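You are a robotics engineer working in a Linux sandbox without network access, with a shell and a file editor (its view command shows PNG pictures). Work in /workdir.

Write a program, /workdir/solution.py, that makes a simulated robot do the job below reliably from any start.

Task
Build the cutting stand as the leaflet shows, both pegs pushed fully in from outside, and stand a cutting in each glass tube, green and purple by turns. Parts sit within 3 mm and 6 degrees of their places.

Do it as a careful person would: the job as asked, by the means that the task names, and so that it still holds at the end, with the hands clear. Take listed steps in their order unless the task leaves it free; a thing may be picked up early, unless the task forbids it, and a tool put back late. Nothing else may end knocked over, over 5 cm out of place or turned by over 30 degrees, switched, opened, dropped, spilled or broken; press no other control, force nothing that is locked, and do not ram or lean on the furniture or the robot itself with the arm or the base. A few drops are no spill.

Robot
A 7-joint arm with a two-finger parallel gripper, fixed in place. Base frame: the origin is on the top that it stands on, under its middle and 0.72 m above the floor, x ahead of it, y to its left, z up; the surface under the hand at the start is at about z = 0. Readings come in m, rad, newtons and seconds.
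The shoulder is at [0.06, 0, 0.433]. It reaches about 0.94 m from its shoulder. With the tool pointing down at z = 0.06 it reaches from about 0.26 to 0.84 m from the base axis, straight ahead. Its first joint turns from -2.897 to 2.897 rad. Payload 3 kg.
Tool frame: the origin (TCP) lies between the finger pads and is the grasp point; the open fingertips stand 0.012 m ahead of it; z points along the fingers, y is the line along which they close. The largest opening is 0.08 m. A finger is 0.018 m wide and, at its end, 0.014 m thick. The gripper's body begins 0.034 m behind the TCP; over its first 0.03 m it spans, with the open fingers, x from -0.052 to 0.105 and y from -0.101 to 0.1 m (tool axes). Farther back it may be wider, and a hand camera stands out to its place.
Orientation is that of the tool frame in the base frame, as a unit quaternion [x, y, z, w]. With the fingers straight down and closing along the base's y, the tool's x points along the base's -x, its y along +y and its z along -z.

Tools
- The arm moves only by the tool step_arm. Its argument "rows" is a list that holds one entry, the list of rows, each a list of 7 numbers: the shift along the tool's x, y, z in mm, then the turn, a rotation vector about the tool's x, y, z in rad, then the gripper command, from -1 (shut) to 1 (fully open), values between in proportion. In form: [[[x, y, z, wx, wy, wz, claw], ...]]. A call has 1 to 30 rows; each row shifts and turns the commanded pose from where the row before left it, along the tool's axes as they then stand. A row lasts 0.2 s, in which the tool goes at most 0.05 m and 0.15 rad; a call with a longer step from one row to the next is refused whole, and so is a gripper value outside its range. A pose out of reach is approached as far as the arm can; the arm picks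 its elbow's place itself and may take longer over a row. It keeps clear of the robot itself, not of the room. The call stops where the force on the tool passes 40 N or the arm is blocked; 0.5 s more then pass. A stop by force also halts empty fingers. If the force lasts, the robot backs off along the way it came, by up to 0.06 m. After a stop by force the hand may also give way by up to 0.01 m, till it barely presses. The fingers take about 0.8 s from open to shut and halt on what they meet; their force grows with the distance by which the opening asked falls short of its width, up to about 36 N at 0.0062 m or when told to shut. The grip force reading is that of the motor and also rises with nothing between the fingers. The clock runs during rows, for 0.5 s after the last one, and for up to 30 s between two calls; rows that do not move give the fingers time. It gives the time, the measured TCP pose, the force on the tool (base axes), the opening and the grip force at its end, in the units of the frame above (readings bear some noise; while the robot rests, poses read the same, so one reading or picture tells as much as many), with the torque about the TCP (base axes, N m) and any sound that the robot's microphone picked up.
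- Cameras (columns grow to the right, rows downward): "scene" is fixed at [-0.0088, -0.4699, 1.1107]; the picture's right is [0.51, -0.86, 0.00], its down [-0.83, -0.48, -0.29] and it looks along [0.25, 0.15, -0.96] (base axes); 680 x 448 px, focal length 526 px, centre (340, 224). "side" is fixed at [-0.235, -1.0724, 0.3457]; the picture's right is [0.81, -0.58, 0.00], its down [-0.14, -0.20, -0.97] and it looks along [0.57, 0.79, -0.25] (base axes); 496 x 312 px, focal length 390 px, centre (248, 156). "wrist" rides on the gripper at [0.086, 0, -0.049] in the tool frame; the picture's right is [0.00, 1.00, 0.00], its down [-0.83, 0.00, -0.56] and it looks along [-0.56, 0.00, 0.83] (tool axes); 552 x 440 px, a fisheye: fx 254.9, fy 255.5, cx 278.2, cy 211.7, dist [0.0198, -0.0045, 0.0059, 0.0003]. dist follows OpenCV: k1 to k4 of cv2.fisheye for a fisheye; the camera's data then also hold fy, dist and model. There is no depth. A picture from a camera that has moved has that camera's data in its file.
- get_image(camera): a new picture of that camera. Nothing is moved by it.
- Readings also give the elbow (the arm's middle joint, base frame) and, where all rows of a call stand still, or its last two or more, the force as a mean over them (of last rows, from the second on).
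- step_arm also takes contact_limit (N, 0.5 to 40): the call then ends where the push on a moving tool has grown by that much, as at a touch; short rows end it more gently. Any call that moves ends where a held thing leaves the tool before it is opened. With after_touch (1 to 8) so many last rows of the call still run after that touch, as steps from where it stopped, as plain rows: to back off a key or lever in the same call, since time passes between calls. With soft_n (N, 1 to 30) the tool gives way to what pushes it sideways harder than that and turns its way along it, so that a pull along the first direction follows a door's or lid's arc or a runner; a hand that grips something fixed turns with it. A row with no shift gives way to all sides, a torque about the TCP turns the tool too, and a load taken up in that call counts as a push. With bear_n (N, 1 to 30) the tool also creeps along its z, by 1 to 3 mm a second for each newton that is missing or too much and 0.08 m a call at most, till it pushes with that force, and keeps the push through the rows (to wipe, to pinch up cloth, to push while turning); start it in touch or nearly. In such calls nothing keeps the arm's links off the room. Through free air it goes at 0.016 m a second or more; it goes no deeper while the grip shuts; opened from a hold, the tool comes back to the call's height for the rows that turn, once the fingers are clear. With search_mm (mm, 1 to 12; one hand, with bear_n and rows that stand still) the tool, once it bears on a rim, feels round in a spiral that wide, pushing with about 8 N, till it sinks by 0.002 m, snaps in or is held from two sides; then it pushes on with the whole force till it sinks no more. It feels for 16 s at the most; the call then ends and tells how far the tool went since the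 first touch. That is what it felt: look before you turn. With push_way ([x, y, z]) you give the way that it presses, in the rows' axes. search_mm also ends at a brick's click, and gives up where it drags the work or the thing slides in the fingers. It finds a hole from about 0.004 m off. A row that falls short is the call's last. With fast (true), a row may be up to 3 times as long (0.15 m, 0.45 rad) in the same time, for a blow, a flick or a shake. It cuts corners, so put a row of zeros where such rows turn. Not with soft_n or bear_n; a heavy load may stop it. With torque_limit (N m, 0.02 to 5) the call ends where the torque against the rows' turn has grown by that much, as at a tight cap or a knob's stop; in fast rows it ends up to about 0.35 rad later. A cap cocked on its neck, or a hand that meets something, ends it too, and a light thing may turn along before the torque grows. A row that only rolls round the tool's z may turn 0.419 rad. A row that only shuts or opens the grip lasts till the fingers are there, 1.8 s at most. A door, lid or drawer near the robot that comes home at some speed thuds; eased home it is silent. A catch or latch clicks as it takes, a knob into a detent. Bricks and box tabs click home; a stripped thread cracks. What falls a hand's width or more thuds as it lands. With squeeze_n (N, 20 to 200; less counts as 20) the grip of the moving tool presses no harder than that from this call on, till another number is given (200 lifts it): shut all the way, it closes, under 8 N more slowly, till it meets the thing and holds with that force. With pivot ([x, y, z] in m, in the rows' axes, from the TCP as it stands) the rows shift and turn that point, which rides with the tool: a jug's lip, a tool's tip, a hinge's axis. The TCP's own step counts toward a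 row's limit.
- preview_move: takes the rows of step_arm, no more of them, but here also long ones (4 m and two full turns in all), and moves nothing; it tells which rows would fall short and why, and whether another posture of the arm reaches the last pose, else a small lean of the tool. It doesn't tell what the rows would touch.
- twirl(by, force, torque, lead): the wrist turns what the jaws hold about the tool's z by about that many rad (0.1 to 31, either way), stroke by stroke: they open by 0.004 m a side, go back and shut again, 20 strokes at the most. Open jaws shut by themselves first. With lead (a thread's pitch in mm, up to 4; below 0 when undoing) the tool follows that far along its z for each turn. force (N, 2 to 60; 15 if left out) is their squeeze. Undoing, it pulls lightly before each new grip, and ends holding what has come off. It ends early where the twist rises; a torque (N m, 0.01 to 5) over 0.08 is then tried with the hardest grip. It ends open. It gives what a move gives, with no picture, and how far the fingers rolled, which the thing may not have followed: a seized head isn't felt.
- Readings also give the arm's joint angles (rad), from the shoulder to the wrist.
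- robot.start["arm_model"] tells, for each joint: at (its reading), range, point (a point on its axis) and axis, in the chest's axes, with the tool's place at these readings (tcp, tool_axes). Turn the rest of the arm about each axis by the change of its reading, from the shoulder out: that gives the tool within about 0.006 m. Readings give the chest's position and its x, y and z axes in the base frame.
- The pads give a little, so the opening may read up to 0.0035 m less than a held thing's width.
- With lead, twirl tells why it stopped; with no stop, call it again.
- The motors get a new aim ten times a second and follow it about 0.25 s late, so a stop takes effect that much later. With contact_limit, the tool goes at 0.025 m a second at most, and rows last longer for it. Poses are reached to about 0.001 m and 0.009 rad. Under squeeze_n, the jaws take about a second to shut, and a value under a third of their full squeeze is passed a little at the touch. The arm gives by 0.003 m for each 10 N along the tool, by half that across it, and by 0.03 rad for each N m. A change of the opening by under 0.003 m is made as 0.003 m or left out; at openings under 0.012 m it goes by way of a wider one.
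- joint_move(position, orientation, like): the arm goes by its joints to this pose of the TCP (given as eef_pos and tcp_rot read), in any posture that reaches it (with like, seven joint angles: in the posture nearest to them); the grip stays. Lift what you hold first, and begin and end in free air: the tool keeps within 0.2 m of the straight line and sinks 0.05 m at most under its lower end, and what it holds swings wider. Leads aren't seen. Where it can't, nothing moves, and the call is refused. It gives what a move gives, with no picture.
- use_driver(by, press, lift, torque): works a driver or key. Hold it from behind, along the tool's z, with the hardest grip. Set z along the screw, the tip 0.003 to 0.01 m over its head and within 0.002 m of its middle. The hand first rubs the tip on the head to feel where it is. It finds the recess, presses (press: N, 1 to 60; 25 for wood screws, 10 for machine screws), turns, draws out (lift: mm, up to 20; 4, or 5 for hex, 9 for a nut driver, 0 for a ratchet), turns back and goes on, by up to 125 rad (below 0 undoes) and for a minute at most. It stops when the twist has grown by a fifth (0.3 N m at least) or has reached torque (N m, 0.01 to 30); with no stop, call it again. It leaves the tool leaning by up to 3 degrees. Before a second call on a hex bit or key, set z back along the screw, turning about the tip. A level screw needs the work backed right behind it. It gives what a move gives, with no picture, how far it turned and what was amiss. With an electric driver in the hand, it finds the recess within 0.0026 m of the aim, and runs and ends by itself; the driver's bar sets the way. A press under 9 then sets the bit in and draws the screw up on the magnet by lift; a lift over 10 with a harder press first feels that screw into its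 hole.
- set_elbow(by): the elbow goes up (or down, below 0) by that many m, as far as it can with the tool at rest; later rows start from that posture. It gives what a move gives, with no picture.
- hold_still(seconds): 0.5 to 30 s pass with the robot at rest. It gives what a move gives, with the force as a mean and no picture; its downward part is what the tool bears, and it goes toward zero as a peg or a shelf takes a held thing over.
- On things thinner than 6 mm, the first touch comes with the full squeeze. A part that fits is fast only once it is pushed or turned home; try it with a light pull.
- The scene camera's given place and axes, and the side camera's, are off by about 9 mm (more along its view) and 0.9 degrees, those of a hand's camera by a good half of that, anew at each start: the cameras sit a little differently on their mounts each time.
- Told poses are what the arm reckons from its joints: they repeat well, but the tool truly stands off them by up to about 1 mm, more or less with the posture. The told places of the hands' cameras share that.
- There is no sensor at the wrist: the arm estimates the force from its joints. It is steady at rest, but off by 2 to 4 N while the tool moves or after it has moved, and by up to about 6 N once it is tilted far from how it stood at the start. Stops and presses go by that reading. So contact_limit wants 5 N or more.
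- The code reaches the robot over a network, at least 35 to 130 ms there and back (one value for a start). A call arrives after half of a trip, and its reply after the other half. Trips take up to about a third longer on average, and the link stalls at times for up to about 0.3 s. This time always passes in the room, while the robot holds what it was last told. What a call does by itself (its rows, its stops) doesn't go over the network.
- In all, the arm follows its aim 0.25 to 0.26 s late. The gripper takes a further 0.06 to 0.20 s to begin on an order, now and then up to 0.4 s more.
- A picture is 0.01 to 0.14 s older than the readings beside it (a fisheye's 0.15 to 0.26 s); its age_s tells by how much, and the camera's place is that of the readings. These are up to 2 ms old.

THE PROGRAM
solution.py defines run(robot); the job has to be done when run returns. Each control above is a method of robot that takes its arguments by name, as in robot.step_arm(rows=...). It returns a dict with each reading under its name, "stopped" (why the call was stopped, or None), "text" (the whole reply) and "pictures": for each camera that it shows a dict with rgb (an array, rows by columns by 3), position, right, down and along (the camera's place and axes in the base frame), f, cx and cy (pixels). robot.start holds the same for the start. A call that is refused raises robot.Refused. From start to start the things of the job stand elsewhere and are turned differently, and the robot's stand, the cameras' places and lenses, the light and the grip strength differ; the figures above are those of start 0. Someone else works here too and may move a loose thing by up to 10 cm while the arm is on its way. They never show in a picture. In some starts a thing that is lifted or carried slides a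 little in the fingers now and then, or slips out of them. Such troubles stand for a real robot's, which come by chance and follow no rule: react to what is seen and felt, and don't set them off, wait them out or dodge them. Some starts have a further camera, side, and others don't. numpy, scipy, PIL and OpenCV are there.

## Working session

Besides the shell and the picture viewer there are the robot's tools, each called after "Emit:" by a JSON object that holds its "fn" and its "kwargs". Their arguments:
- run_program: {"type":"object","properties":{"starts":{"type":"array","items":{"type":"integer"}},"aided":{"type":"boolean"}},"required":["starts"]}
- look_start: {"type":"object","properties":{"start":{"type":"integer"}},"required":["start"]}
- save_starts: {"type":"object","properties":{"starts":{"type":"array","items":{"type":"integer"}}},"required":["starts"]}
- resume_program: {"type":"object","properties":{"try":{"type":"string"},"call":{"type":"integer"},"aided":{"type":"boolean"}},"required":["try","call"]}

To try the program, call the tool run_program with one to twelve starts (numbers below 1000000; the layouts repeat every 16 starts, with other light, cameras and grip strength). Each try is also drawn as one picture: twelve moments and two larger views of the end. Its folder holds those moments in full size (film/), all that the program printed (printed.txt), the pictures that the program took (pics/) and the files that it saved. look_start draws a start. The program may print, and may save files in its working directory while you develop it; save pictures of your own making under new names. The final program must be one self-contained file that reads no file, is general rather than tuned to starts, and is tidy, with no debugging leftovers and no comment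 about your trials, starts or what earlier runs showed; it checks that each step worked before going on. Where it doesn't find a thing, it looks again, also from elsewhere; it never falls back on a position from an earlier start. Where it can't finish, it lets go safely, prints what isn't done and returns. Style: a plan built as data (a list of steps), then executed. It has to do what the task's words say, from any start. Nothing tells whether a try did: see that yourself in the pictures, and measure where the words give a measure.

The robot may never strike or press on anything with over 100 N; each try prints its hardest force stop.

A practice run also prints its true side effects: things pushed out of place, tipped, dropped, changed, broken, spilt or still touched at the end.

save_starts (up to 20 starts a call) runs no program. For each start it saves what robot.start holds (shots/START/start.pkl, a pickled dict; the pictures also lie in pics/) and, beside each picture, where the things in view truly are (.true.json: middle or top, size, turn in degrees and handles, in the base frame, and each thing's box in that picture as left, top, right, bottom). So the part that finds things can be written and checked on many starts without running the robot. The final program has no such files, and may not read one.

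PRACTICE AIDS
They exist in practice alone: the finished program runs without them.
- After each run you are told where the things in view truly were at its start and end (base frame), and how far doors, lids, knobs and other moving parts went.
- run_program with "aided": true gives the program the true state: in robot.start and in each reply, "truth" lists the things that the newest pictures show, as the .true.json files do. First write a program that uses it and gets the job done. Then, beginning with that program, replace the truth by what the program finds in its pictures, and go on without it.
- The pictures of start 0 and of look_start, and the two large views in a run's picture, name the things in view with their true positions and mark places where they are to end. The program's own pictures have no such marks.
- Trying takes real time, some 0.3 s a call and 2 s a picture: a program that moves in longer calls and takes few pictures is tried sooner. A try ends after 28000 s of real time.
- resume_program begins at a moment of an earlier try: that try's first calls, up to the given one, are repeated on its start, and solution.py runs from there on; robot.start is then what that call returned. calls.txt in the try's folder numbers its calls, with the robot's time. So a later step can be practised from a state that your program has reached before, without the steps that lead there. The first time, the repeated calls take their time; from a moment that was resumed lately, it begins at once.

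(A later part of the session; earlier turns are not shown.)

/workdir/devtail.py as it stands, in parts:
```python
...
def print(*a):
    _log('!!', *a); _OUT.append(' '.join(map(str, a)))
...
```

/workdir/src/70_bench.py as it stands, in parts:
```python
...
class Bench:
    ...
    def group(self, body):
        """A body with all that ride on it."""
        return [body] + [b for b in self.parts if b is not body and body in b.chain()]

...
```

```bash
cd /workdir && cat > t105.py <<'EOF'
import re,glob,sys
import numpy as np
def nums(s): return [float(x) for x in re.findall(r'-?\d+\.?\d*(?:e-?\d+)?',s)]
for f in sorted(glob.glob('runs/0[5-7]*_start*/log.txt')):
    L=open(f).read().split('\n'); out=[]; cur=None; z0=None; z=None;lean=None
    for l in L:
        m=re.match(r'\[(\d+)\]\s+(.*)',l)
        if not m: continue
        t=m.group(2)
        if t.startswith('stand '):
            v=nums(t[t.index('['):]); z=v[2]; lean=v[-1]
        if t.startswith('gate 24.0'):
            z0=z if (cur is None or cur['g']==14) else z0
            if cur is None or cur['g']==14: out.append([])
            cur=dict(g=24,aside=nums(t[t.index('['):]))
        elif t.startswith('gate 14.0'):
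            cur=dict(g=14,aside=nums(t[t.index('['):]))
        elif t.startswith('gate'): cur=None
        elif cur and t.startswith('before'):
            cur['b']=nums(t); cur['z']=z
        elif cur and t.startswith('inside') and cur['g']==14 and out:
            v=nums(t); s=np.sign(lean) if lean else 1
            out[-1].append("%5.1f(z%+.1f y%+.1f L%.0f)"%(v[0]*s,cur['b'][2]+cur['z']-z0,cur['b'][1],abs(lean)))
    for o in out: print(f[5:19],' '.join(o))
EOF
./py t105.py | tail -110; grep -n "RAIL_THICK" src/10_shapes.py | head -3; grep -n "def rail_shape" -A14 src/10_shapes.py
```

```text
054_start20000   3.9(z+0.2 y+0.2 L3)   5.2(z+0.5 y+0.3 L3)
054_start20000  -1.8(z-0.1 y-0.1 L3)   1.8(z+0.7 y+0.0 L3)   5.0(z+1.7 y-0.2 L3)
054_start20001   0.3(z+0.5 y-0.2 L3)   5.7(z+1.9 y-0.6 L2)
054_start20004  11.2(z+0.1 y+0.4 L3)
054_start20004   8.5(z+0.2 y-0.0 L3)
054_start20006  10.2(z+0.1 y-0.1 L2)
054_start20006   2.5(z-0.4 y-0.4 L3)   3.9(z+0.3 y-0.4 L4)   6.0(z+1.5 y+0.2 L1)
054_start20011   4.1(z-0.3 y-0.3 L2)
054_start20013   5.3(z-0.2 y-0.1 L5)
054_start20018   9.8(z+0.5 y+0.1 L4)
054_start20021   1.7(z+0.5 y-0.1 L0)   9.3(z-0.1 y-0.0 L0)
054_start20021   7.0(z+0.2 y+0.1 L3)
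054_start20023   3.2(z-0.4 y+0.1 L5)   5.4(z+0.7 y-0.0 L5)
054_start20028   5.5(z+0.1 y-0.1 L2)
054_start20030   9.1(z-0.3 y-0.6 L0)
054_start20031 -15.9(z-0.1 y+0.3 L0)
063_start20027   5.3(z-0.3 y-0.1 L3)
063_start20027   0.3(z+0.1 y+0.1 L3)   2.2(z+0.4 y+0.1 L5)   3.1(z+2.0 y-0.2 L3)   4.6(z+1.8 y+0.1 L3)
063_start20032   3.6(z+0.8 y-0.2 L5)   6.8(z+1.2 y-0.1 L5)
063_start20034  -0.1(z+0.2 y-0.1 L3)   1.5(z+0.8 y+0.0 L3)   7.1(z+2.5 y+0.0 L3)
063_start20035  10.1(z-0.3 y-0.1 L3)
063_start20035   3.0(z-0.1 y-0.1 L3)   4.3(z+0.2 y-0.0 L4)
063_start20037   2.2(z+0.8 y-0.2 L5)   4.6(z+1.0 y-0.1 L5)
063_start20039  -1.0(z+0.5 y+0.2 L5)   2.4(z+0.2 y-0.1 L4)   4.9(z-0.2 y+0.3 L2)
063_start20039   6.1(z+0.1 y-0.2 L4)
063_start20040  10.8(z+0.2 y+0.0 L3)
063_start20040   9.9(z+0.3 y+0.7 L3)
063_start20041   8.1(z-0.1 y+0.4 L3)
063_start20042   5.5(z-0.3 y-0.1 L5)
063_start20044   2.9(z-0.2 y+0.0 L5)   3.3(z+0.4 y+0.1 L5)   3.8(z+0.4 y+0.7 L5)   4.5(z+0.8 y+0.4 L5)
063_start20045   5.7(z+0.0 y+0.4 L5)
063_start20045   8.1(z-0.3 y-0.1 L3)
063_start20046   2.5(z+0.4 y+0.1 L3)   6.2(z+0.6 y-0.2 L3)
063_start20046   9.5(z-0.2 y+0.3 L1)
068_start30000   1.8(z-0.4 y-0.3 L0)   5.8(z-0.1 y-0.2 L3)
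068_start30000   3.5(z+0.0 y+0.1 L3)   6.5(z+0.9 y+0.2 L5)
068_start30001   7.6(z-0.2 y-0.3 L3)
068_start30003  -0.6(z+1.0 y+0.1 L3)   2.2(z+2.3 y+0.2 L5)  15.4(z+3.6 y-0.0 L0)
068_start30003   3.8(z+0.0 y-0.7 L3)   5.7(z+0.2 y+0.1 L5)
068_start30004  -9.4(z-0.2 y-0.0 L1)
068_start30005  -0.4(z+0.2 y+0.1 L4)  -0.2(z+0.4 y+0.1 L4)   6.1(z+2.0 y+0.3 L3)
068_start30007   3.0(z+0.2 y+0.5 L3)   3.3(z+1.1 y+0.1 L3) -16.1(z+1.0 y-0.2 L0)
068_start30008   8.4(z+0.3 y-0.1 L2)
068_start30008   8.2(z-0.3 y-0.3 L3)
068_start30009  -0.1(z+0.1 y-0.2 L5)   1.3(z+0.1 y+0.2 L3)   3.4(z+0.8 y+0.4 L2)   6.4(z+1.4 y-0.2 L3)
068_start30010  -0.8(z+0.3 y-0.4 L3)   2.4(z-0.2 y+0.2 L2)   6.5(z+1.7 y+0.3 L2)
068_start30011  -0.8(z+0.4 y-0.2 L5)   1.2(z+0.0 y-0.3 L2)   3.2(z+1.1 y+0.1 L3)   4.7(z+1.5 y-0.2 L3)
068_start30011  -0.8(z+0.1 y-0.2 L5)   1.8(z+0.8 y+0.1 L4)   2.2(z+3.0 y+0.3 L4)   2.5(z+3.2 y-0.2 L4) -14.1(z+3.2 y+0.5 L0)
069_start30013   2.4(z+0.0 y+0.0 L4)  15.2(z+1.0 y-0.1 L0)
069_start30013   4.5(z-0.1 y+0.3 L4)
069_start30014  11.1(z-0.2 y-0.1 L3)
069_start30014  -3.1(z+0.4 y+0.2 L4)  -2.0(z+1.0 y+0.2 L3)   2.2(z+1.2 y+0.3 L2)   4.0(z+1.9 y+0.1 L2)
069_start30015   9.0(z+0.3 y-0.0 L3)
069_start30016   1.1(z+0.4 y+0.1 L3)   2.9(z+0.1 y+0.2 L4)   4.6(z+0.1 y+0.4 L5)
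069_start30016   4.5(z+0.7 y-0.3 L5)
069_start30018   9.7(z-0.0 y+0.1 L3)
069_start30019   7.2(z+0.0 y+0.2 L3)
069_start30019   3.1(z+0.4 y+0.0 L3)   5.8(z+0.1 y-0.0 L3)
069_start30020  -0.5(z+0.7 y-0.1 L4)   0.5(z+0.6 y-0.1 L4)   2.9(z+0.6 y+0.3 L3)   2.6(z+1.1 y-0.3 L3)  10.5(z+1.5 y-0.2 L2)
069_start30020   0.8(z+0.3 y+0.6 L3)   1.7(z+0.2 y-0.0 L3)   2.7(z+2.1 y+0.3 L5)   2.9(z+4.2 y+0.1 L5) -14.7(z+3.8 y-0.1 L0)
069_start30021  10.0(z+0.2 y-0.1 L4)
069_start30021   8.9(z+0.1 y+0.1 L3)
069_start30022   4.8(z+0.1 y-0.0 L2)
069_start30023   4.7(z+0.2 y+0.3 L4)
070_start30012   6.5(z-0.2 y+0.5 L3)
070_start30025  11.1(z+0.1 y+0.5 L3)
070_start30026   6.4(z+0.6 y+0.0 L3)
070_start30026   4.4(z+0.9 y+0.1 L3)
070_start30027  11.6(z+0.2 y+0.0 L3)
070_start30027   1.7(z-0.4 y-0.1 L2)   3.5(z-0.1 y-0.1 L2)   6.0(z+0.9 y+0.4 L3)
070_start30028  -1.1(z+0.2 y-0.3 L4)   1.9(z+0.4 y-0.1 L3)   2.7(z+1.5 y+0.3 L2)   2.0(z+1.5 y-0.2 L3)   3.7(z+2.1 y-0.5 L2)
070_start30028  16.2(z+0.4 y-0.1 L0)
070_start30029   1.5(z+0.1 y-0.2 L4)   3.9(z+0.4 y-0.1 L3)   4.8(z+0.7 y+0.2 L1)
070_start30030   3.3(z+0.2 y+0.2 L2)   5.8(z+0.3 y+0.3 L3)
070_start30030   0.1(z-0.2 y-0.2 L3)   3.8(z-0.0 y+0.1 L2)   5.5(z+1.2 y+0.3 L3)
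070_start30031  15.7(z+0.5 y-0.0 L0)
070_start30031   9.4(z-0.1 y+0.2 L3)
070_start30032   0.8(z+0.1 y+0.1 L3)   1.9(z+0.5 y-0.2 L3)   2.8(z+1.1 y+0.4 L0)   3.2(z+2.2 y-0.2 L3)  15.5(z+0.7 y+0.1 L0)
070_start30033   0.7(z+0.3 y-0.1 L5)   2.0(z+0.4 y-0.1 L4)   7.5(z+1.5 y+0.5 L2)
070_start30033  -0.3(z+0.3 y+0.1 L4)   3.8(z+1.0 y+0.0 L3)   5.4(z+1.3 y+0.5 L5)
146:RAIL_THICK = 10.0
164:    half = RAIL_THICK / 2
162:def rail_shape(slot):
163-    """Origin in the middle of the rail, x along it."""
164-    half = RAIL_THICK / 2
165-    s = Shape().box([-138, -28, -half], [138, 28, half])
166-    for x in (-END_AT, END_AT):
167-        s.bore([x, 0, 0], [6.3, slot / 2, half], 2, False)
168-    for x in HOLES:
169-        s.bore([x, 0, 0], [13, 13, half], 2, True)
170-    return s
171-
172-
173-def end_shape():
174-    """Origin between the shoulders that rest on the base, x through the thickness, z up."""
175-    s, half = Shape(5.0), 5.9
176-    profile = [(0, -TENON), (15, -TENON), (15, 0), (26, 0), (26, LOW_SEAT), (20, LOW_SEAT), (20, TOP_SEAT),
```

```bash
cd /workdir && ls runs | tr '\n' ' ' | cut -c1-6000; echo; ls runs/070_start30027 | head; cat t79.py t81.py; grep -rn "CLASPS =" src_*/75_work.py; grep -n "TIPS =" -A4 src/*.py
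```

```text
002_start0 003_start7 004_start0 005_start0 005_start7 006_start1 006_start2 006_start3 006_start4 006_start5 006_start6 006_start8 007_start10 007_start11 007_start12 007_start13 007_start14 007_start15 007_start9 008_start14 008_start3 008_start5 008_start7 009_start14 010_start14 011_start14 012_start14 013_start4 013_start5 013_start7 013_start9 014_start9 015_start12 015_start14 015_start4 015_start9 016_start14 016_start20 016_start25 016_start30 016_start9 017_start1 017_start12 017_start14 017_start4 017_start5 017_start7 017_start9 018_start0 018_start12 018_start4 018_start8 018_start9 019_start8 020_start9 021_start1 021_start12 021_start5 021_start9 022_start1 022_start12 022_start5 023_start17 023_start21 023_start9 024_start0 024_start1 024_start14 024_start4 024_start5 024_start7 024_start8 024_start9 025_start13 025_start6 026_start13 026_start6 027_start0 028_start0 028_start10 028_start11 028_start13 028_start15 028_start2 028_start3 028_start6 029_start2 030_start18 030_start19 030_start22 030_start23 030_start26 030_start27 030_start29 030_start31 031_start16 031_start24 031_start28 031_start33 031_start36 031_start37 031_start41 031_start43 031_start45 031_start46 032_start19 033_start43 034_start43 035_start10009 035_start1043 035_start11004 035_start12014 035_start2018 035_start3014 035_start4007 035_start5002 035_start6015 035_start7011 035_start8005 035_start9000 036_start3014 037_start3014 038_start3014 039_start3014 040_start3014 041_start3014 042_start3014 043_start3014 044_start3014 045_start3014 046_start3014 047_start3014 048_start3014 049_start3014 050_start3014 051_start3014 052_start3014 053_start3014 054_start20000 054_start20001 054_start20004 054_start20006 054_start20011 054_start20013 054_start20018 054_start20021 054_start20023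 054_start20028 054_start20030 054_start20031 055_start20011 056_start20011 057_start20011 058_start20011 059_start20011 060_start20011 061_start20011 062_start20011 063_start20027 063_start20032 063_start20034 063_start20035 063_start20037 063_start20039 063_start20040 063_start20041 063_start20042 063_start20044 063_start20045 063_start20046 064_start20011 065_start20011 066_start20011 067_start20011 068_start30000 068_start30001 068_start30002 068_start30003 068_start30004 068_start30005 068_start30006 068_start30007 068_start30008 068_start30009 068_start30010 068_start30011 069_start30012 069_start30013 069_start30014 069_start30015 069_start30016 069_start30017 069_start30018 069_start30019 069_start30020 069_start30021 069_start30022 069_start30023 070_start30012 070_start30021 070_start30024 070_start30025 070_start30026 070_start30027 070_start30028 070_start30029 070_start30030 070_start30031 070_start30032 070_start30033 071_start30025 071_start30027 

calls.txt
film
film.png
log.txt
notes.pkl
pics
printed.txt
rec.pkl
solution.py
from dev import *
import glob,sys
for run in sorted(glob.glob('runs/%s_*'%sys.argv[1])):
    L,N=run_data(run[5:]); out=[]
    for n,(name,kw,r) in enumerate(L):
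        if name=='step_arm' and not isinstance(r,str) and 'squeeze_n' in kw and -0.99<kw['rows'][0][0][6]<-0.85:
            nx=next(L[m][2] for m in range(n+1,n+9) if L[m][0]=='step_arm' and not isinstance(L[m][2],str))
            out.append(f"{n}:{L[n-1][2].get('width')*1e3:.0f}>{r['width']*1e3:.1f}/{r['grasp_force']:.0f}({r['time_s']-L[n-1][2]['time_s']:.1f}){'*'*bool(r['stopped'])}>{nx['width']*1e3:.1f}/{nx['grasp_force']:.0f}")
    print(run[9:],' '.join(out))
from dev import *
import glob,sys
for run in sorted(glob.glob('runs/%s_*'%sys.argv[1])):
    L,N=run_data(run[5:]); out=[]; last=None
    for n,(name,kw,r) in enumerate(L):
        if name=='get_image' or isinstance(r,str) or name=='start': continue
        if 'rows' in kw: last=(kw['rows'][0][0][6]+1)*40
        if last is not None and 1<last<5 and r['grasp_force']>12: out.append(f"{n}:{r['width']*1e3:.1f}/{r['grasp_force']:.0f}")
    print(run[9:],' '.join(out))
src_024/75_work.py:18:CLASPS = collections.defaultdict(lambda: (0.0, 200), tube=(0.0, 25), cutting=(0.002, 200))
src_028/75_work.py:18:CLASPS = collections.defaultdict(lambda: (0.0, 200), tube=(0.0, 25), cutting=(0.002, 200))
src_031/75_work.py:18:CLASPS = collections.defaultdict(lambda: (0.0, 200), tube=(0.0, 25), cutting=(0.002, 200))
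src_035/75_work.py:18:CLASPS = collections.defaultdict(lambda: (0.0, 200), tube=(0.0, 25), cutting=(0.002, 200))
src_054/75_work.py:18:CLASPS = collections.defaultdict(lambda: (0.0, 200), tube=(0.0, 25), cutting=(0.0027, 200))
src_068/75_work.py:18:CLASPS = collections.defaultdict(lambda: (0.0, 200), tube=(0.0, 25), cutting=(0.0027, 200))
src_069/75_work.py:18:CLASPS = collections.defaultdict(lambda: (0.0, 200), tube=(0.0, 25), cutting=(0.0027, 200))
src/50_grips.py:7:TIPS = {"end": [(0, 0, -TENON)], "rail": [(-END_AT, 0, -5), (END_AT, 0, -5)], "peg": [(24, 0, 0)],
src/50_grips.py-8-        "tube": [(0, 0, 0)], "cutting": [(0, 0, 0)]}    # the points that go in first
src/50_grips.py-9-SCANT_OPENING = 0.01
src/50_grips.py:10:FINGERTIPS = np.array(list(itertools.product((-9.5, 9.5), (-14, 14), [12]))) * MM       # corners of the shut fingers
src/50_grips.py-11-
src/50_grips.py-12-
src/50_grips.py-13-def grips_at(point, closing, tilt, width, cost, spare=14):
src/50_grips.py-14-    """The two grips, one each way round, that point down the part's z and then lean about the closing direction."""
```

```bash
cd /workdir && ./py t79.py 035; ./py t79.py 031; ./py t81.py 035; for r in 036 037 038 039 040 041 042 043 044 045 046 047 048 049 050 051 052 053; do echo "== $r: $(head -c 600 runs/${r}_start3014/printed.txt | tr '\n' '|')"; done
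```

```text
start10009 347:16>3.8/8(2.0)>3.8/9 385:16>3.8/8(1.9)>3.8/9 419:16>3.8/6(1.6)>3.5/6 454:16>4.2/9(1.4)>3.8/8 491:10>4.5/9(1.4)>3.8/7 527:16>3.8/7(1.6)>3.5/6
start1043 356:16>4.0/6(1.9)>4.1/6 393:16>4.0/6(2.1)>4.0/6 431:10>4.3/6(1.8)>4.1/5 469:16>4.1/8(1.9)>4.1/8 505:16>4.1/5(1.5)>4.1/5 564:10>4.1/6(1.9)>4.0/6 599:16>4.1/7(2.0)>4.1/7
start11004 399:16>3.5/13(2.1)>3.5/14 471:16>3.5/10(1.9)>3.5/9 507:16>3.8/10(1.9)>3.8/11 542:16>3.5/11(1.9)>3.5/11 575:15>3.5/10(1.9)>3.5/10 614:10>3.5/9(1.6)>3.5/10 650:16>3.5/10(1.6)>3.8/10
start12014 382:16>3.8/8(1.9)>3.8/8 428:16>4.2/7(1.6)>3.8/6 468:16>4.6/6(1.8)>4.2/6 527:10>3.8/6(1.9)>4.2/6 563:16>3.8/6(1.9)>3.8/7 599:16>4.2/7(1.5)>3.8/6 637:10>3.8/7(1.4)>3.8/7 673:15>3.8/8(1.3)>3.5/7
start2018 423:15>3.6/8(1.9)>3.6/8 479:16>4.2/9(1.4)>3.9/8 520:10>3.9/10(1.4)>3.6/8 555:16>3.6/9(1.6)>3.6/8 596:10>3.9/8(1.4)>3.6/7 630:16>3.9/10(2.0)>3.9/9 702:16>3.6/8(2.0)>3.9/8 760:16>3.9/8(1.6)>3.6/8
start3014 389:16>3.8/12(1.9)>3.8/12 426:9>2.2/41(2.0)*>10.1/0 456:10>3.6/11(1.9)>3.8/11 491:17>3.6/7(2.1)>3.2/12 554:10>3.6/6(1.3)>3.4/6 589:16>2.9/4(1.2)*>3.1/5 625:10>3.6/13(1.9)>4.0/14 662:16>3.6/11(1.6)>3.8/12 723:10>3.4/7(1.8)>3.4/13 759:16>3.4/7(2.1)>3.4/8
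start4007 403:15>4.0/10(1.9)>4.0/10 438:16>3.6/10(2.2)>3.6/10 473:16>4.0/9(1.6)>3.8/8 509:10>4.0/9(1.4)>4.0/9 545:16>4.0/9(1.4)>3.6/7 592:16>4.0/9(1.4)>3.6/8
start5002 362:15>3.9/9(1.8)>3.9/9 399:16>3.9/9(1.4)>3.6/9 437:16>4.0/11(1.4)>3.8/10 506:16>3.5/11(1.8)>3.5/10 560:16>3.6/12(1.4)>3.5/11
start6015 445:16>3.6/10(1.8)>3.6/10 484:16>3.8/9(1.8)>3.8/9 522:16>3.7/7(2.0)>3.7/7 593:10>2.2/0(1.5)>10.1/0 620:16>3.6/9(1.6)>3.5/10 681:10>3.6/10(1.4)>3.6/9 716:16>3.7/9(1.5)>3.7/9
start7011 353:10>3.7/10(1.9)>3.7/11 389:16>4.2/10(1.4)>3.9/9 425:16>3.7/10(1.9)>3.7/10 463:10>3.7/8(1.9)>3.9/8 500:16>3.7/9(1.9)>3.9/9 535:16>3.6/9(1.9)>3.6/9 594:10>3.4/8(1.9)>3.9/10 629:16>3.7/10(1.9)>3.7/10
start8005 367:16>3.7/13(1.6)>3.7/12 401:16>3.6/13(1.9)>3.6/14 437:16>3.3/10(1.9)>3.4/10 474:16>3.6/10(2.1)>3.6/10 509:16>3.5/10(1.9)>3.5/10
start9000 481:15>3.8/8(1.8)>3.8/8 519:16>4.2/9(1.6)>3.8/9 558:16>3.8/8(1.9)>3.8/7 592:16>3.8/10(1.7)>3.8/8 631:16>3.8/8(1.4)>3.2/6 667:10>3.8/10(1.5)>3.8/9 702:16>4.2/9(1.3)>3.8/9
start16 425:16>3.8/10(1.4)>3.6/9 460:16>3.6/8(1.3)>3.5/7 495:16>4.1/11(1.4)>3.8/10 536:16>3.6/9(1.9)>3.6/9 571:16>3.6/10(2.1)>3.6/10
start24 515:15>3.6/8(1.9)>3.6/9 550:16>4.1/9(1.3)>3.9/8 588:16>3.6/8(1.9)>3.6/8 622:16>3.6/9(1.4)>3.6/9 659:16>3.8/9(1.4)>3.6/8 697:10>3.5/8(1.6)>3.5/8 732:16>4.2/10(1.4)>3.9/10
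start28 437:16>3.9/8(1.6)>3.9/7 490:16>3.9/8(1.9)>3.9/8 524:16>3.6/8(1.9)>3.9/8 561:16>3.9/8(2.1)>3.9/8 595:10>3.6/8(1.9)>3.9/9 630:16>3.6/8(2.1)>3.6/8
start33 385:16>3.8/8(2.2)>4.0/8 422:16>4.0/6(1.6)>3.8/6 458:16>4.0/8(1.4)>3.8/8 492:16>3.8/7(1.3)>4.0/7 527:16>4.2/7(1.4)>4.0/7
start36 352:16>4.1/11(1.4)>3.8/9 390:16>3.8/10(1.4)>3.5/8 427:16>4.1/12(1.3)>3.8/11 460:16>4.1/11(1.4)>3.8/10 493:16>3.8/10(1.4)>3.8/8
start37 395:16>4.4/7(1.3)>4.1/7 430:16>4.1/7(1.9)>4.1/7 466:16>3.9/6(1.8)>3.9/6 503:16>4.6/6(1.4)>4.4/6 540:16>3.9/6(1.9)>3.9/6
start41 379:17>3.8/10(1.9)>4.1/9 414:16>3.8/9(1.9)>3.8/9 454:16>4.1/9(1.4)>3.8/8 488:16>4.1/10(1.4)>3.8/10 526:10>4.3/11(1.3)>3.8/9 561:16>3.1/6(2.0)>3.4/7
start43 376:15>3.8/8(1.9)>3.8/8 415:9>3.8/9(2.1)>3.8/10 450:16>3.8/8(1.7)>3.8/9 490:16>3.8/7(1.9)>3.8/8 531:16>3.8/8(2.0)>3.8/8 604:10>3.2/8(1.9)>3.5/8 638:16>3.5/8(1.6)>3.8/8
start45 344:16>3.8/9(1.9)>3.8/8 383:10>3.8/9(1.4)>3.8/8 418:17>3.5/8(1.6)>3.8/8 454:16>4.2/10(1.5)>3.8/9 496:10>3.8/9(1.4)>3.8/8 530:15>4.2/11(1.4)>3.8/10 602:10>3.8/8(1.9)>3.8/9 640:16>3.8/10(1.6)>3.5/9
start46 349:16>4.0/5(2.2)>4.3/5 396:10>4.3/5(1.6)>4.0/4 432:16>4.0/5(1.5)>4.0/4 469:16>4.5/6(1.6)>4.3/6 506:16>4.0/8(1.9)>4.0/8 542:10>4.3/5(1.9)>4.3/6 579:16>4.0/4(1.4)>4.0/4
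start10009 
start1043 
start11004 399:3.5/13 400:3.5/14 401:3.5/13 402:3.5/14 403:3.5/14 404:3.5/13 406:3.5/14 407:3.5/13 409:3.5/13 410:3.5/14 412:3.5/13 414:3.5/13 415:3.5/13 417:3.5/14 419:3.5/13 420:3.5/14 422:3.5/14 424:3.8/14 425:3.8/14 427:3.5/13 429:3.5/13 430:3.5/13 432:3.5/13 434:3.8/14 435:3.8/14 437:3.8/14 438:3.8/13 439:3.8/13 440:3.8/13 442:3.8/13 443:3.8/13
start12014 
start2018 
start3014 390:3.8/12 391:3.8/13 392:3.8/13 393:3.8/13 394:3.8/13 396:3.8/12 397:3.8/13 399:3.8/12 401:3.8/13 426:2.2/41 625:3.6/13 626:4.0/14 627:3.6/12 628:3.6/13 629:3.6/13 630:3.6/13 631:3.6/13 633:3.6/13 634:3.6/13 724:3.4/13 725:3.4/12 727:3.4/12 731:3.4/12
start4007 
start5002 
start6015 
start7011 
start8005 367:3.7/13 368:3.7/12 369:3.7/12 370:3.7/12 371:3.7/13 372:3.7/13 374:3.7/13 375:3.7/13 377:3.7/13 379:3.7/13 401:3.6/13 402:3.6/14 403:3.6/13 404:3.6/14 405:3.6/14 406:3.6/13 408:3.6/13 409:3.6/14 411:3.6/13 413:3.6/13 511:3.4/15
start9000 
== 036: [0.112, 0.8035, 0.0235] 0.0094|0.002 {'squeeze_n': 200} 716.8 0.0022 40.6 [-0.8, -0.4, 1.3] stopped in row 3: the held thing left the tool; the commanded pose is now the measured one 459, 0.483, 1.431]|elbow: [0.167, 0.303, 0.3741]|joints allow a turn about the tool's z of: [0.698, -5.061]|chest position: [-0.0, 0.0001, 0.433]|chest axes: [[1.0, 0.0, 0.0], [0.0, 1.0, 0.0], [0.0, 0.0, 1.0]]|stopped in row 3: the held thing left the tool; the commanded pose is now the measured one|0.002 {} 718.0 0.0016 39.1 [-0.9, -0.4, 1.2] None |0.002 {} 719.2 0.0014 37.9 [-0.8, -0.4, 1.2] None |
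== 037: 0.002 (0, 0, 0) {'squeeze_n': 20} 716.8 0.0022 40.6 [-0.8, -0.4, 1.3] stopped in row 3: the held thing left the tool; the commanded pose is now the measured one|0.002 (0, 0, 0) {} 718.0 0.0016 39.1 [-0.9, -0.4, 1.2] None|0.002 (0, 0, 0) {} 719.2 0.0014 37.9 [-0.8, -0.4, 1.2] None|0.002 (0, 0, -4) {} 721.7 0.0014 37.5 [-0.9, -0.1, 1.0] None|
== 038: 0.016 (0, 0, 0) {} 716.6 0.016 0.0 [-1.7, 1.3, 3.3] None|0.002 (0, 0, 0) {} 718.5 0.0032 6.6 [-0.9, -0.4, 1.0] None|0.002 (0, 0, 0) {} 719.6 0.0034 7.9 [-0.8, -0.4, 1.0] None|0.016 (0, 0, 0) {} 721.0 0.016 0.0 [-2.7, 0.7, 2.6] None|0.01 (0, 0, 0) {} 722.4 0.0101 0.0 [-1.2, -0.3, 1.2] None|0.003 (0, 0, 0) {} 723.7 0.0038 7.0 [-1.0, -0.4, 1.7] None|0.003 (0, 0, 0) {} 724.9 0.0038 6.5 [-1.0, -0.5, 1.6] None|0.01 (0, 0, 0) {} 726.3 0.0094 0.0 [-1.2, -0.4, 1.2] None|0.004 (0, 0, 0) {} 728.1 0.0041 4.0 [-1.2, -0.5, 1.4] stopped in row 3: the held thing left the tool; the commanded pose is now the me
== 039: 0.002 0.01 10.4>3.1/0 10.1>2.0/0 9.7>1.6/0 10.1>2.0/0 10.1>2.0/0 10.1>2.0/0 10.1>2.0/0|0.002 0.012 11.5>1.3/0 12.2>2.3/0 12.4>2.9/0 12.1>2.0/0 12.1>2.0/0 12.1>2.0/0 12.1>2.0/0|0.002 0.016 16.2>2.5/0 16.6>2.9/0 15.8>1.8/0 16.0>2.0/0 16.0>2.0/0 16.0>2.0/0 16.0>2.0/0|0.0025 0.01 10.4>3.1/0 10.1>2.0/0 9.7>1.6/0 10.1>2.0/0 10.1>2.0/0 10.1>2.0/0 10.1>2.0/0|0.0025 0.012 11.9>2.0/0 11.9>1.6/0 11.7>3.4/0 12.1>2.0/0 12.1>2.0/0 12.1>2.0/0 12.1>2.0/0|0.0025 0.016 15.8>2.0/0 15.8>1.6/0 15.7>3.4/0 16.0>2.0/0 16.0>2.0/0 16.0>2.0/0 16.0>2.0/0|0.003 0.01 9.2>2.3/0 10.4>2.9/0 9.7>3.4/0 10.1>2.0/0 10.1>2.0/0 10.
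== 040: 0.002 (0, 0, 0) {'squeeze_n': 200} 716.4 0.0022 39.9 [-0.5, 0.4, 2.8] None|0.0016 38.7|0.002 (0, 0, 0) {} 718.4 0.0016 38.6 [-0.9, -0.4, 1.2] stopped in row 1: the held thing left the tool; the commanded pose is now the measured one|0.002 (0, 0, 0) {} 719.2 0.0014 38.2 [-0.9, -0.4, 1.2] None|0.002 (0, 0, 0) {} 720.4 0.0014 37.9 [-0.8, -0.4, 1.3] None|0.002 (0, 0, -4) {} 722.9 0.0014 37.1 [-0.6, -0.6, 0.8] None|
== 041: 0.01 (0, 0, -5) {} 717.4 0.0094 0.0 [-0.1, -0.6, 1.0] None|0.002 (0, 0, 0) {'squeeze_n': 200} 718.8 0.0027 0.1 [-0.2, -0.6, 1.1] None|0.0027 0.0|0.002 (0, 0, 0) {} 721.1 0.0027 0.0 [-0.1, -0.6, 1.1] None|
== 042: 0.002 0.01 10.1>2.7/43 10.1>2.5/42 9.2>3.4/7 10.4>2.2/40 10.1>2.9/2 10.4>2.2/43 10.1>3.4/6 10.4>3.1/4 10.3>3.2/4 10.3>2.0/43 9.7>3.1/6 10.1>2.7/3 9.7>3.1/6 10.3>2.7/4 9.7>3.1/7 10.1>2.7/3 9.9>3.1/5 10.1>3.1/4 10.1>1.8/43 9.5>3.1/5 10.1>3.1/5 10.1>2.7/4|0.002 0.016 16.0>3.1/5 16.0>3.1/5 16.0>2.3/2 16.7>3.1/6 16.0>3.1/5 16.0>2.9/3 15.8>3.1/5 16.0>3.1/5 16.0>2.9/3 15.8>3.1/5 16.0>1.4/43 16.4>2.5/4 15.7>3.1/8 16.0>3.1/4 17.1>1.4/43 16.4>2.5/2 15.7>2.9/6 15.8>2.9/6 15.8>2.9/4 15.8>3.1/5 15.8>3.1/5 16.0>3.1/4|0.003 0.01 10.1>3.1/4 10.1>3.1/4 10.1>3.1/4 9.9>4.0/0 9.7>3.8/0 9.7>2.9/3 9.7>2.9/3 9.7>2.9
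== 043: 0 2 ([0.1119, 0.8034, 0.0229], [-1.2, -0.8, 4.0]) 11.0>2.5/42 9.4>3.2/7 8.6>3.4/10 8.8>2.7/43 11.3>3.1/9 12.1>3.2/6 10.3>2.9/10 11.2>2.0/43 11.0>3.1/6 12.1>2.9/4 11.0>3.2/5 8.5>3.1/3 11.2>2.9/3 10.1>2.5/3|0 3.5 ([0.112, 0.8034, 0.0212], [-1.0, -1.2, 1.5]) 11.5>3.2/9 10.3>1.8/43 11.9>3.1/6 11.2>1.6/43 9.4>2.0/43 9.7>2.9/7 9.9>3.1/6 10.1>1.6/43 11.7>2.9/7 11.0>3.1/5 11.0>3.1/5 10.1>1.6/44 11.7>3.1/7 12.1>3.1/5|12 3 ([0.1037, 0.813, 0.0207], [-0.7, -0.8, 0.5]) 11.2>1.6/43 11.5>3.1/7 11.0>3.2/5 10.3>2.0/43 9.2>2.5/3 11.7>3.1/7 11.0>2.9/4 9.7>2.9/5 10.8>2.9/5 11.9>2.9/5 11.9>3.1/5 9.9>2.9/5 11.0>3.
== 044: 24 0 ([0.1271, 0.8223, 0.0244], [-1.8, -4.2, 7.3]) 11.0>3.8/8(0.9) 8.8>3.8/8(1.0) 9.2>2.0/43(2.0) 9.7>3.1/7(1.0) 11.0>3.2/6(1.2) 12.1>3.4/6(0.9) 10.1>1.6/43(1.3) 11.3>2.0/0(1.1) 11.0>1.6/0(1.0) 11.5>3.1/0(1.0) 10.8>1.6/0(0.9) 9.2>2.3/0(1.0) 11.2>2.3/0(1.0) 8.6>1.3/0(0.9) 11.3>2.5/0(1.0) 9.2>2.2/0(1.0) 11.2>2.2/0(1.0) 11.0>2.0/0(1.0) 10.1>2.2/0(0.9) 10.1>2.2/0(1.0)|12 0 ([0.1208, 0.8133, 0.0245], [-0.4, 0.3, 1.4]) 10.3>2.3/0(0.9) 8.6>1.4/0(1.0) 11.3>2.9/0(1.0) 10.8>1.6/0(0.9) 10.6>1.3/0(1.0) 10.3>2.5/0(1.0) 11.5>1.1/0(0.9) 12.1>2.2/0(1.0) 11.2>2.3/0(1.1) 11.3>2.7/0(1.0) 10.6>1.4/0(0.8) 10.4>2.9
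== 045: 16 0 ([0.4669, 0.2677, 0.0233], [-0.6, -1.1, 1.2]) 3.4/10(1.6) 3.4/10(1.8) 3.8/11(1.4) 3.8/10(1.4) 3.8/11(1.3) 3.4/10(1.9) 3.4/7(2.2) 1.6/42(2.5)* 2.7/7(1.4) 2.7/6(1.6) 2.7/6(1.3) 2.9/6(1.4) 2.9/6(1.3) 2.9/5(1.4) 2.9/5(1.4) 2.9/4(1.3) 2.9/5(1.4) 2.9/5(1.4) 2.9/5(1.3) 2.9/6(1.4) 2.7/6(1.4) 2.9/6(1.4) 2.7/5(1.4) 2.9/5(1.3)|10 0 ([0.4667, 0.2672, 0.0245], [-0.6, -0.8, 0.5]) 2.7/7(1.4) 2.9/3(1.1)* 2.0/43(1.1)* 2.9/4(1.4) 2.9/5(1.4) 2.9/6(1.4) 3.1/6(1.3) 1.6/43(1.3)* 1.6/43(1.3)* 3.1/8(1.4) 3.6/7(1.4) 2.7/3(1.1)* 3.1/8(1.4) 3.2/6(1.4) 1.6/42(1.1)* 3.1/5(1.3) 1.4/43(1.2)* 2.9/5(1.4) 2.9/8(1.4) 3.1/7
== 046: 120 4.1/6 4.1/8 4.0/8 3.4/6* 4.0/8 3.2/6* 4.1/6 4.0/8 4.0/1* 4.0/7 4.0/0* 3.8/8 3.4/6* 4.0/1* 4.1/1* 4.1/1* 4.1/0* 4.0/7 3.2/5* 4.1/5 3.8/7 4.1/1* 4.0/8 4.0/1* 3.8/8 4.0/0* 3.8/7 3.2/6* 4.1/1* 3.4/6* 4.1/5 3.8/7 3.2/5* 4.1/5 3.8/7 4.1/1* 3.8/7 4.1/1* 3.6/1* 3.6/0* 3.6/1* 3.8/1* 2.9/2 3.4/6 3.8/4 3.6/1* 3.8/1* 3.6/5 3.4/5 3.6/3 3.4/1* 3.1/4 3.4/4 3.6/4 3.6/1* 3.4/5 3.2/2* 3.4/3 3.2/6 3.2/2* 3.1/0* 3.4/4 2.9/0* 3.4/5 3.8/3 3.4/4 3.4/1* 3.2/2* 3.8/3 3.2/2* 3.6/3 3.4/4 3.6/4 3.6/2* 3.4/5 3.2/2* 3.4/5 3.6/4 3.4/1* 3.4/4 3.8/3 3.4/1* 3.6/2* 3.4/5 3.2/3 3.4/4 3.4/2 3.6/3 3.4/2* 3.8/3 3.4/3 3.2/2* 3.4
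== 047: 24 6.8>3.4/10(2.1) 6.8>3.4/10(2.1) 6.8>3.8/11(1.8) 7.4>3.8/11(1.5) 6.8>3.8/10(1.6) 7.4>3.8/11(1.5) 7.4>3.8/11(1.5) 7.0>3.4/10(1.7) 7.0>3.4/10(2.0) 5.8>4.0/11(1.8) 6.8>3.8/10(1.6) 7.4>3.4/9(1.8) 7.0>3.4/10(2.0) 6.8>3.8/11(1.9) 7.2>3.4/10(2.0) 6.8>3.8/12(1.3) 7.4>3.4/10(1.9) 6.8>3.2/10(2.2) 6.7>3.4/9(2.2) 6.8>3.4/8(2.2) 5.9>3.4/8(2.7) 7.0>3.4/10(1.9) 6.7>3.4/7(2.3) 6.8>2.2/43(2.4)|
== 048: 1 9.4>2.0/39(1.7)*|
== 049: 1 9.4>2.2/43(1.8)|
== 050: 0.002 (0, 0, 0.1) {} 716.4 0.0022 40.2 [-0.5, 0.4, 2.8] None|717.5 0.0018 39.7|718.5 0.0016 38.5|0.002 (0, 0, -0.1) {} 719.0 0.0016 38.3 [-0.8, -0.4, 1.2] stopped in row 1: the held thing left the tool; the commanded pose is now the measured one|0.002 (0, 0, -0.1) {} 719.8 0.0014 37.9 [-0.9, -0.4, 1.3] None|0.002 (0, 0, 0) {} 720.9 0.0014 37.8 [-0.8, -0.4, 1.3] None|0.002 (0, 0, -4) {} 723.5 0.0014 37.4 [-0.2, -0.4, 0.7] None|
== 051: 0.01 (0, 0, -2) {} 715.6 0.0094 0.0 [-1.2, -0.2, 0.9] None|0.002 (0, 0, 2) {} 716.9 0.0025 42.3 [-0.2, 0.1, 1.3] None|717.9 0.002 40.2|719.0 0.0016 38.5|0.002 (0, 0, -2) {} 719.5 0.0016 38.2 [-0.2, 0.1, 1.2] stopped in row 1: the held thing left the tool; the commanded pose is now the measured one|0.002 (0, 0, -2) {} 720.2 0.0014 38.2 [-0.4, 0.8, 1.8] None|0.002 (0, 0, 0) {} 721.4 0.0014 37.6 [-0.6, 0.6, 1.8] None|0.002 (0, 0, -4) {} 724.0 0.0014 37.9 [-0.9, -0.8, 0.8] None|
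== 052: 40 10.1>3.8/8(1.3) 10.1>3.8/7(1.4) 10.1>3.8/7(1.4) 16.0>3.8/8(1.4) 10.1>3.8/7(1.4) 10.1>3.8/7(1.4) 10.1>3.8/8(1.4) 16.0>3.8/8(1.3) 10.1>3.8/8(1.3) 9.9>3.2/6(1.2)* 10.1>3.8/7(1.4) 16.0>3.8/7(1.4) 10.1>3.8/8(1.4) 10.1>3.6/8(1.3) 10.1>3.8/7(1.3) 15.8>4.0/1(1.1)* 10.1>3.8/8(1.3) 10.1>3.6/8(1.3) 10.1>3.8/7(1.3) 15.8>4.1/2(1.3)* 10.1>3.6/7(1.3) 10.1>3.8/8(1.4) 10.1>3.6/7(1.4) 16.0>3.8/7(1.4) 10.1>3.6/7(1.4) 10.1>3.8/7(1.4) 9.9>4.0/2(1.3)* 16.0>3.2/6(1.4) 10.1>3.6/6(1.4) 10.1>3.6/8(1.3) 10.1>3.6/7(1.3) 16.0>3.6/6(1.4) 10.1>3.6/6(1.4) 9.9>3.4/5(2.3) 10.1>3.6/7(1.4) 16.0>3.6/7(1.4) 10.1>3.6/7(1.4) 10.1
== 053: 60 16.0>4.0/9(1.4) 16.0>4.0/8(1.3) 16.0>4.0/9(1.3) 10.1>4.0/9(1.3) 16.0>4.0/9(1.5) 16.0>4.0/9(1.4) 16.0>4.0/8(1.4) 10.1>4.0/8(1.4) 16.0>4.0/9(1.4) 16.0>4.0/9(1.4) 16.0>4.0/8(1.4) 10.1>4.0/8(1.4) 16.0>4.0/8(1.3) 16.0>4.0/8(1.3) 16.0>4.0/8(1.4) 10.1>4.0/9(1.4) 16.0>4.0/8(1.4) 16.0>4.0/9(1.4) 16.0>4.0/8(1.4) 10.1>4.0/8(1.4) 16.0>4.0/8(1.6) 16.0>3.8/8(1.3) 16.0>3.8/8(1.5) 10.1>3.8/8(1.4) 16.0>3.8/7(1.4) 16.0>3.8/8(1.4) 16.0>3.8/7(1.4) 10.1>3.8/8(1.4) 16.0>3.8/7(1.4) 16.0>3.8/7(1.4) 16.0>3.8/8(1.4) 10.1>3.8/7(1.4) 16.0>3.8/7(1.6) 16.0>3.8/8(1.3) 16.0>3.8/8(1.3) 10.1>3.8/7(1.4) 16.0>3.8/8(1.4) 16.0>
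```

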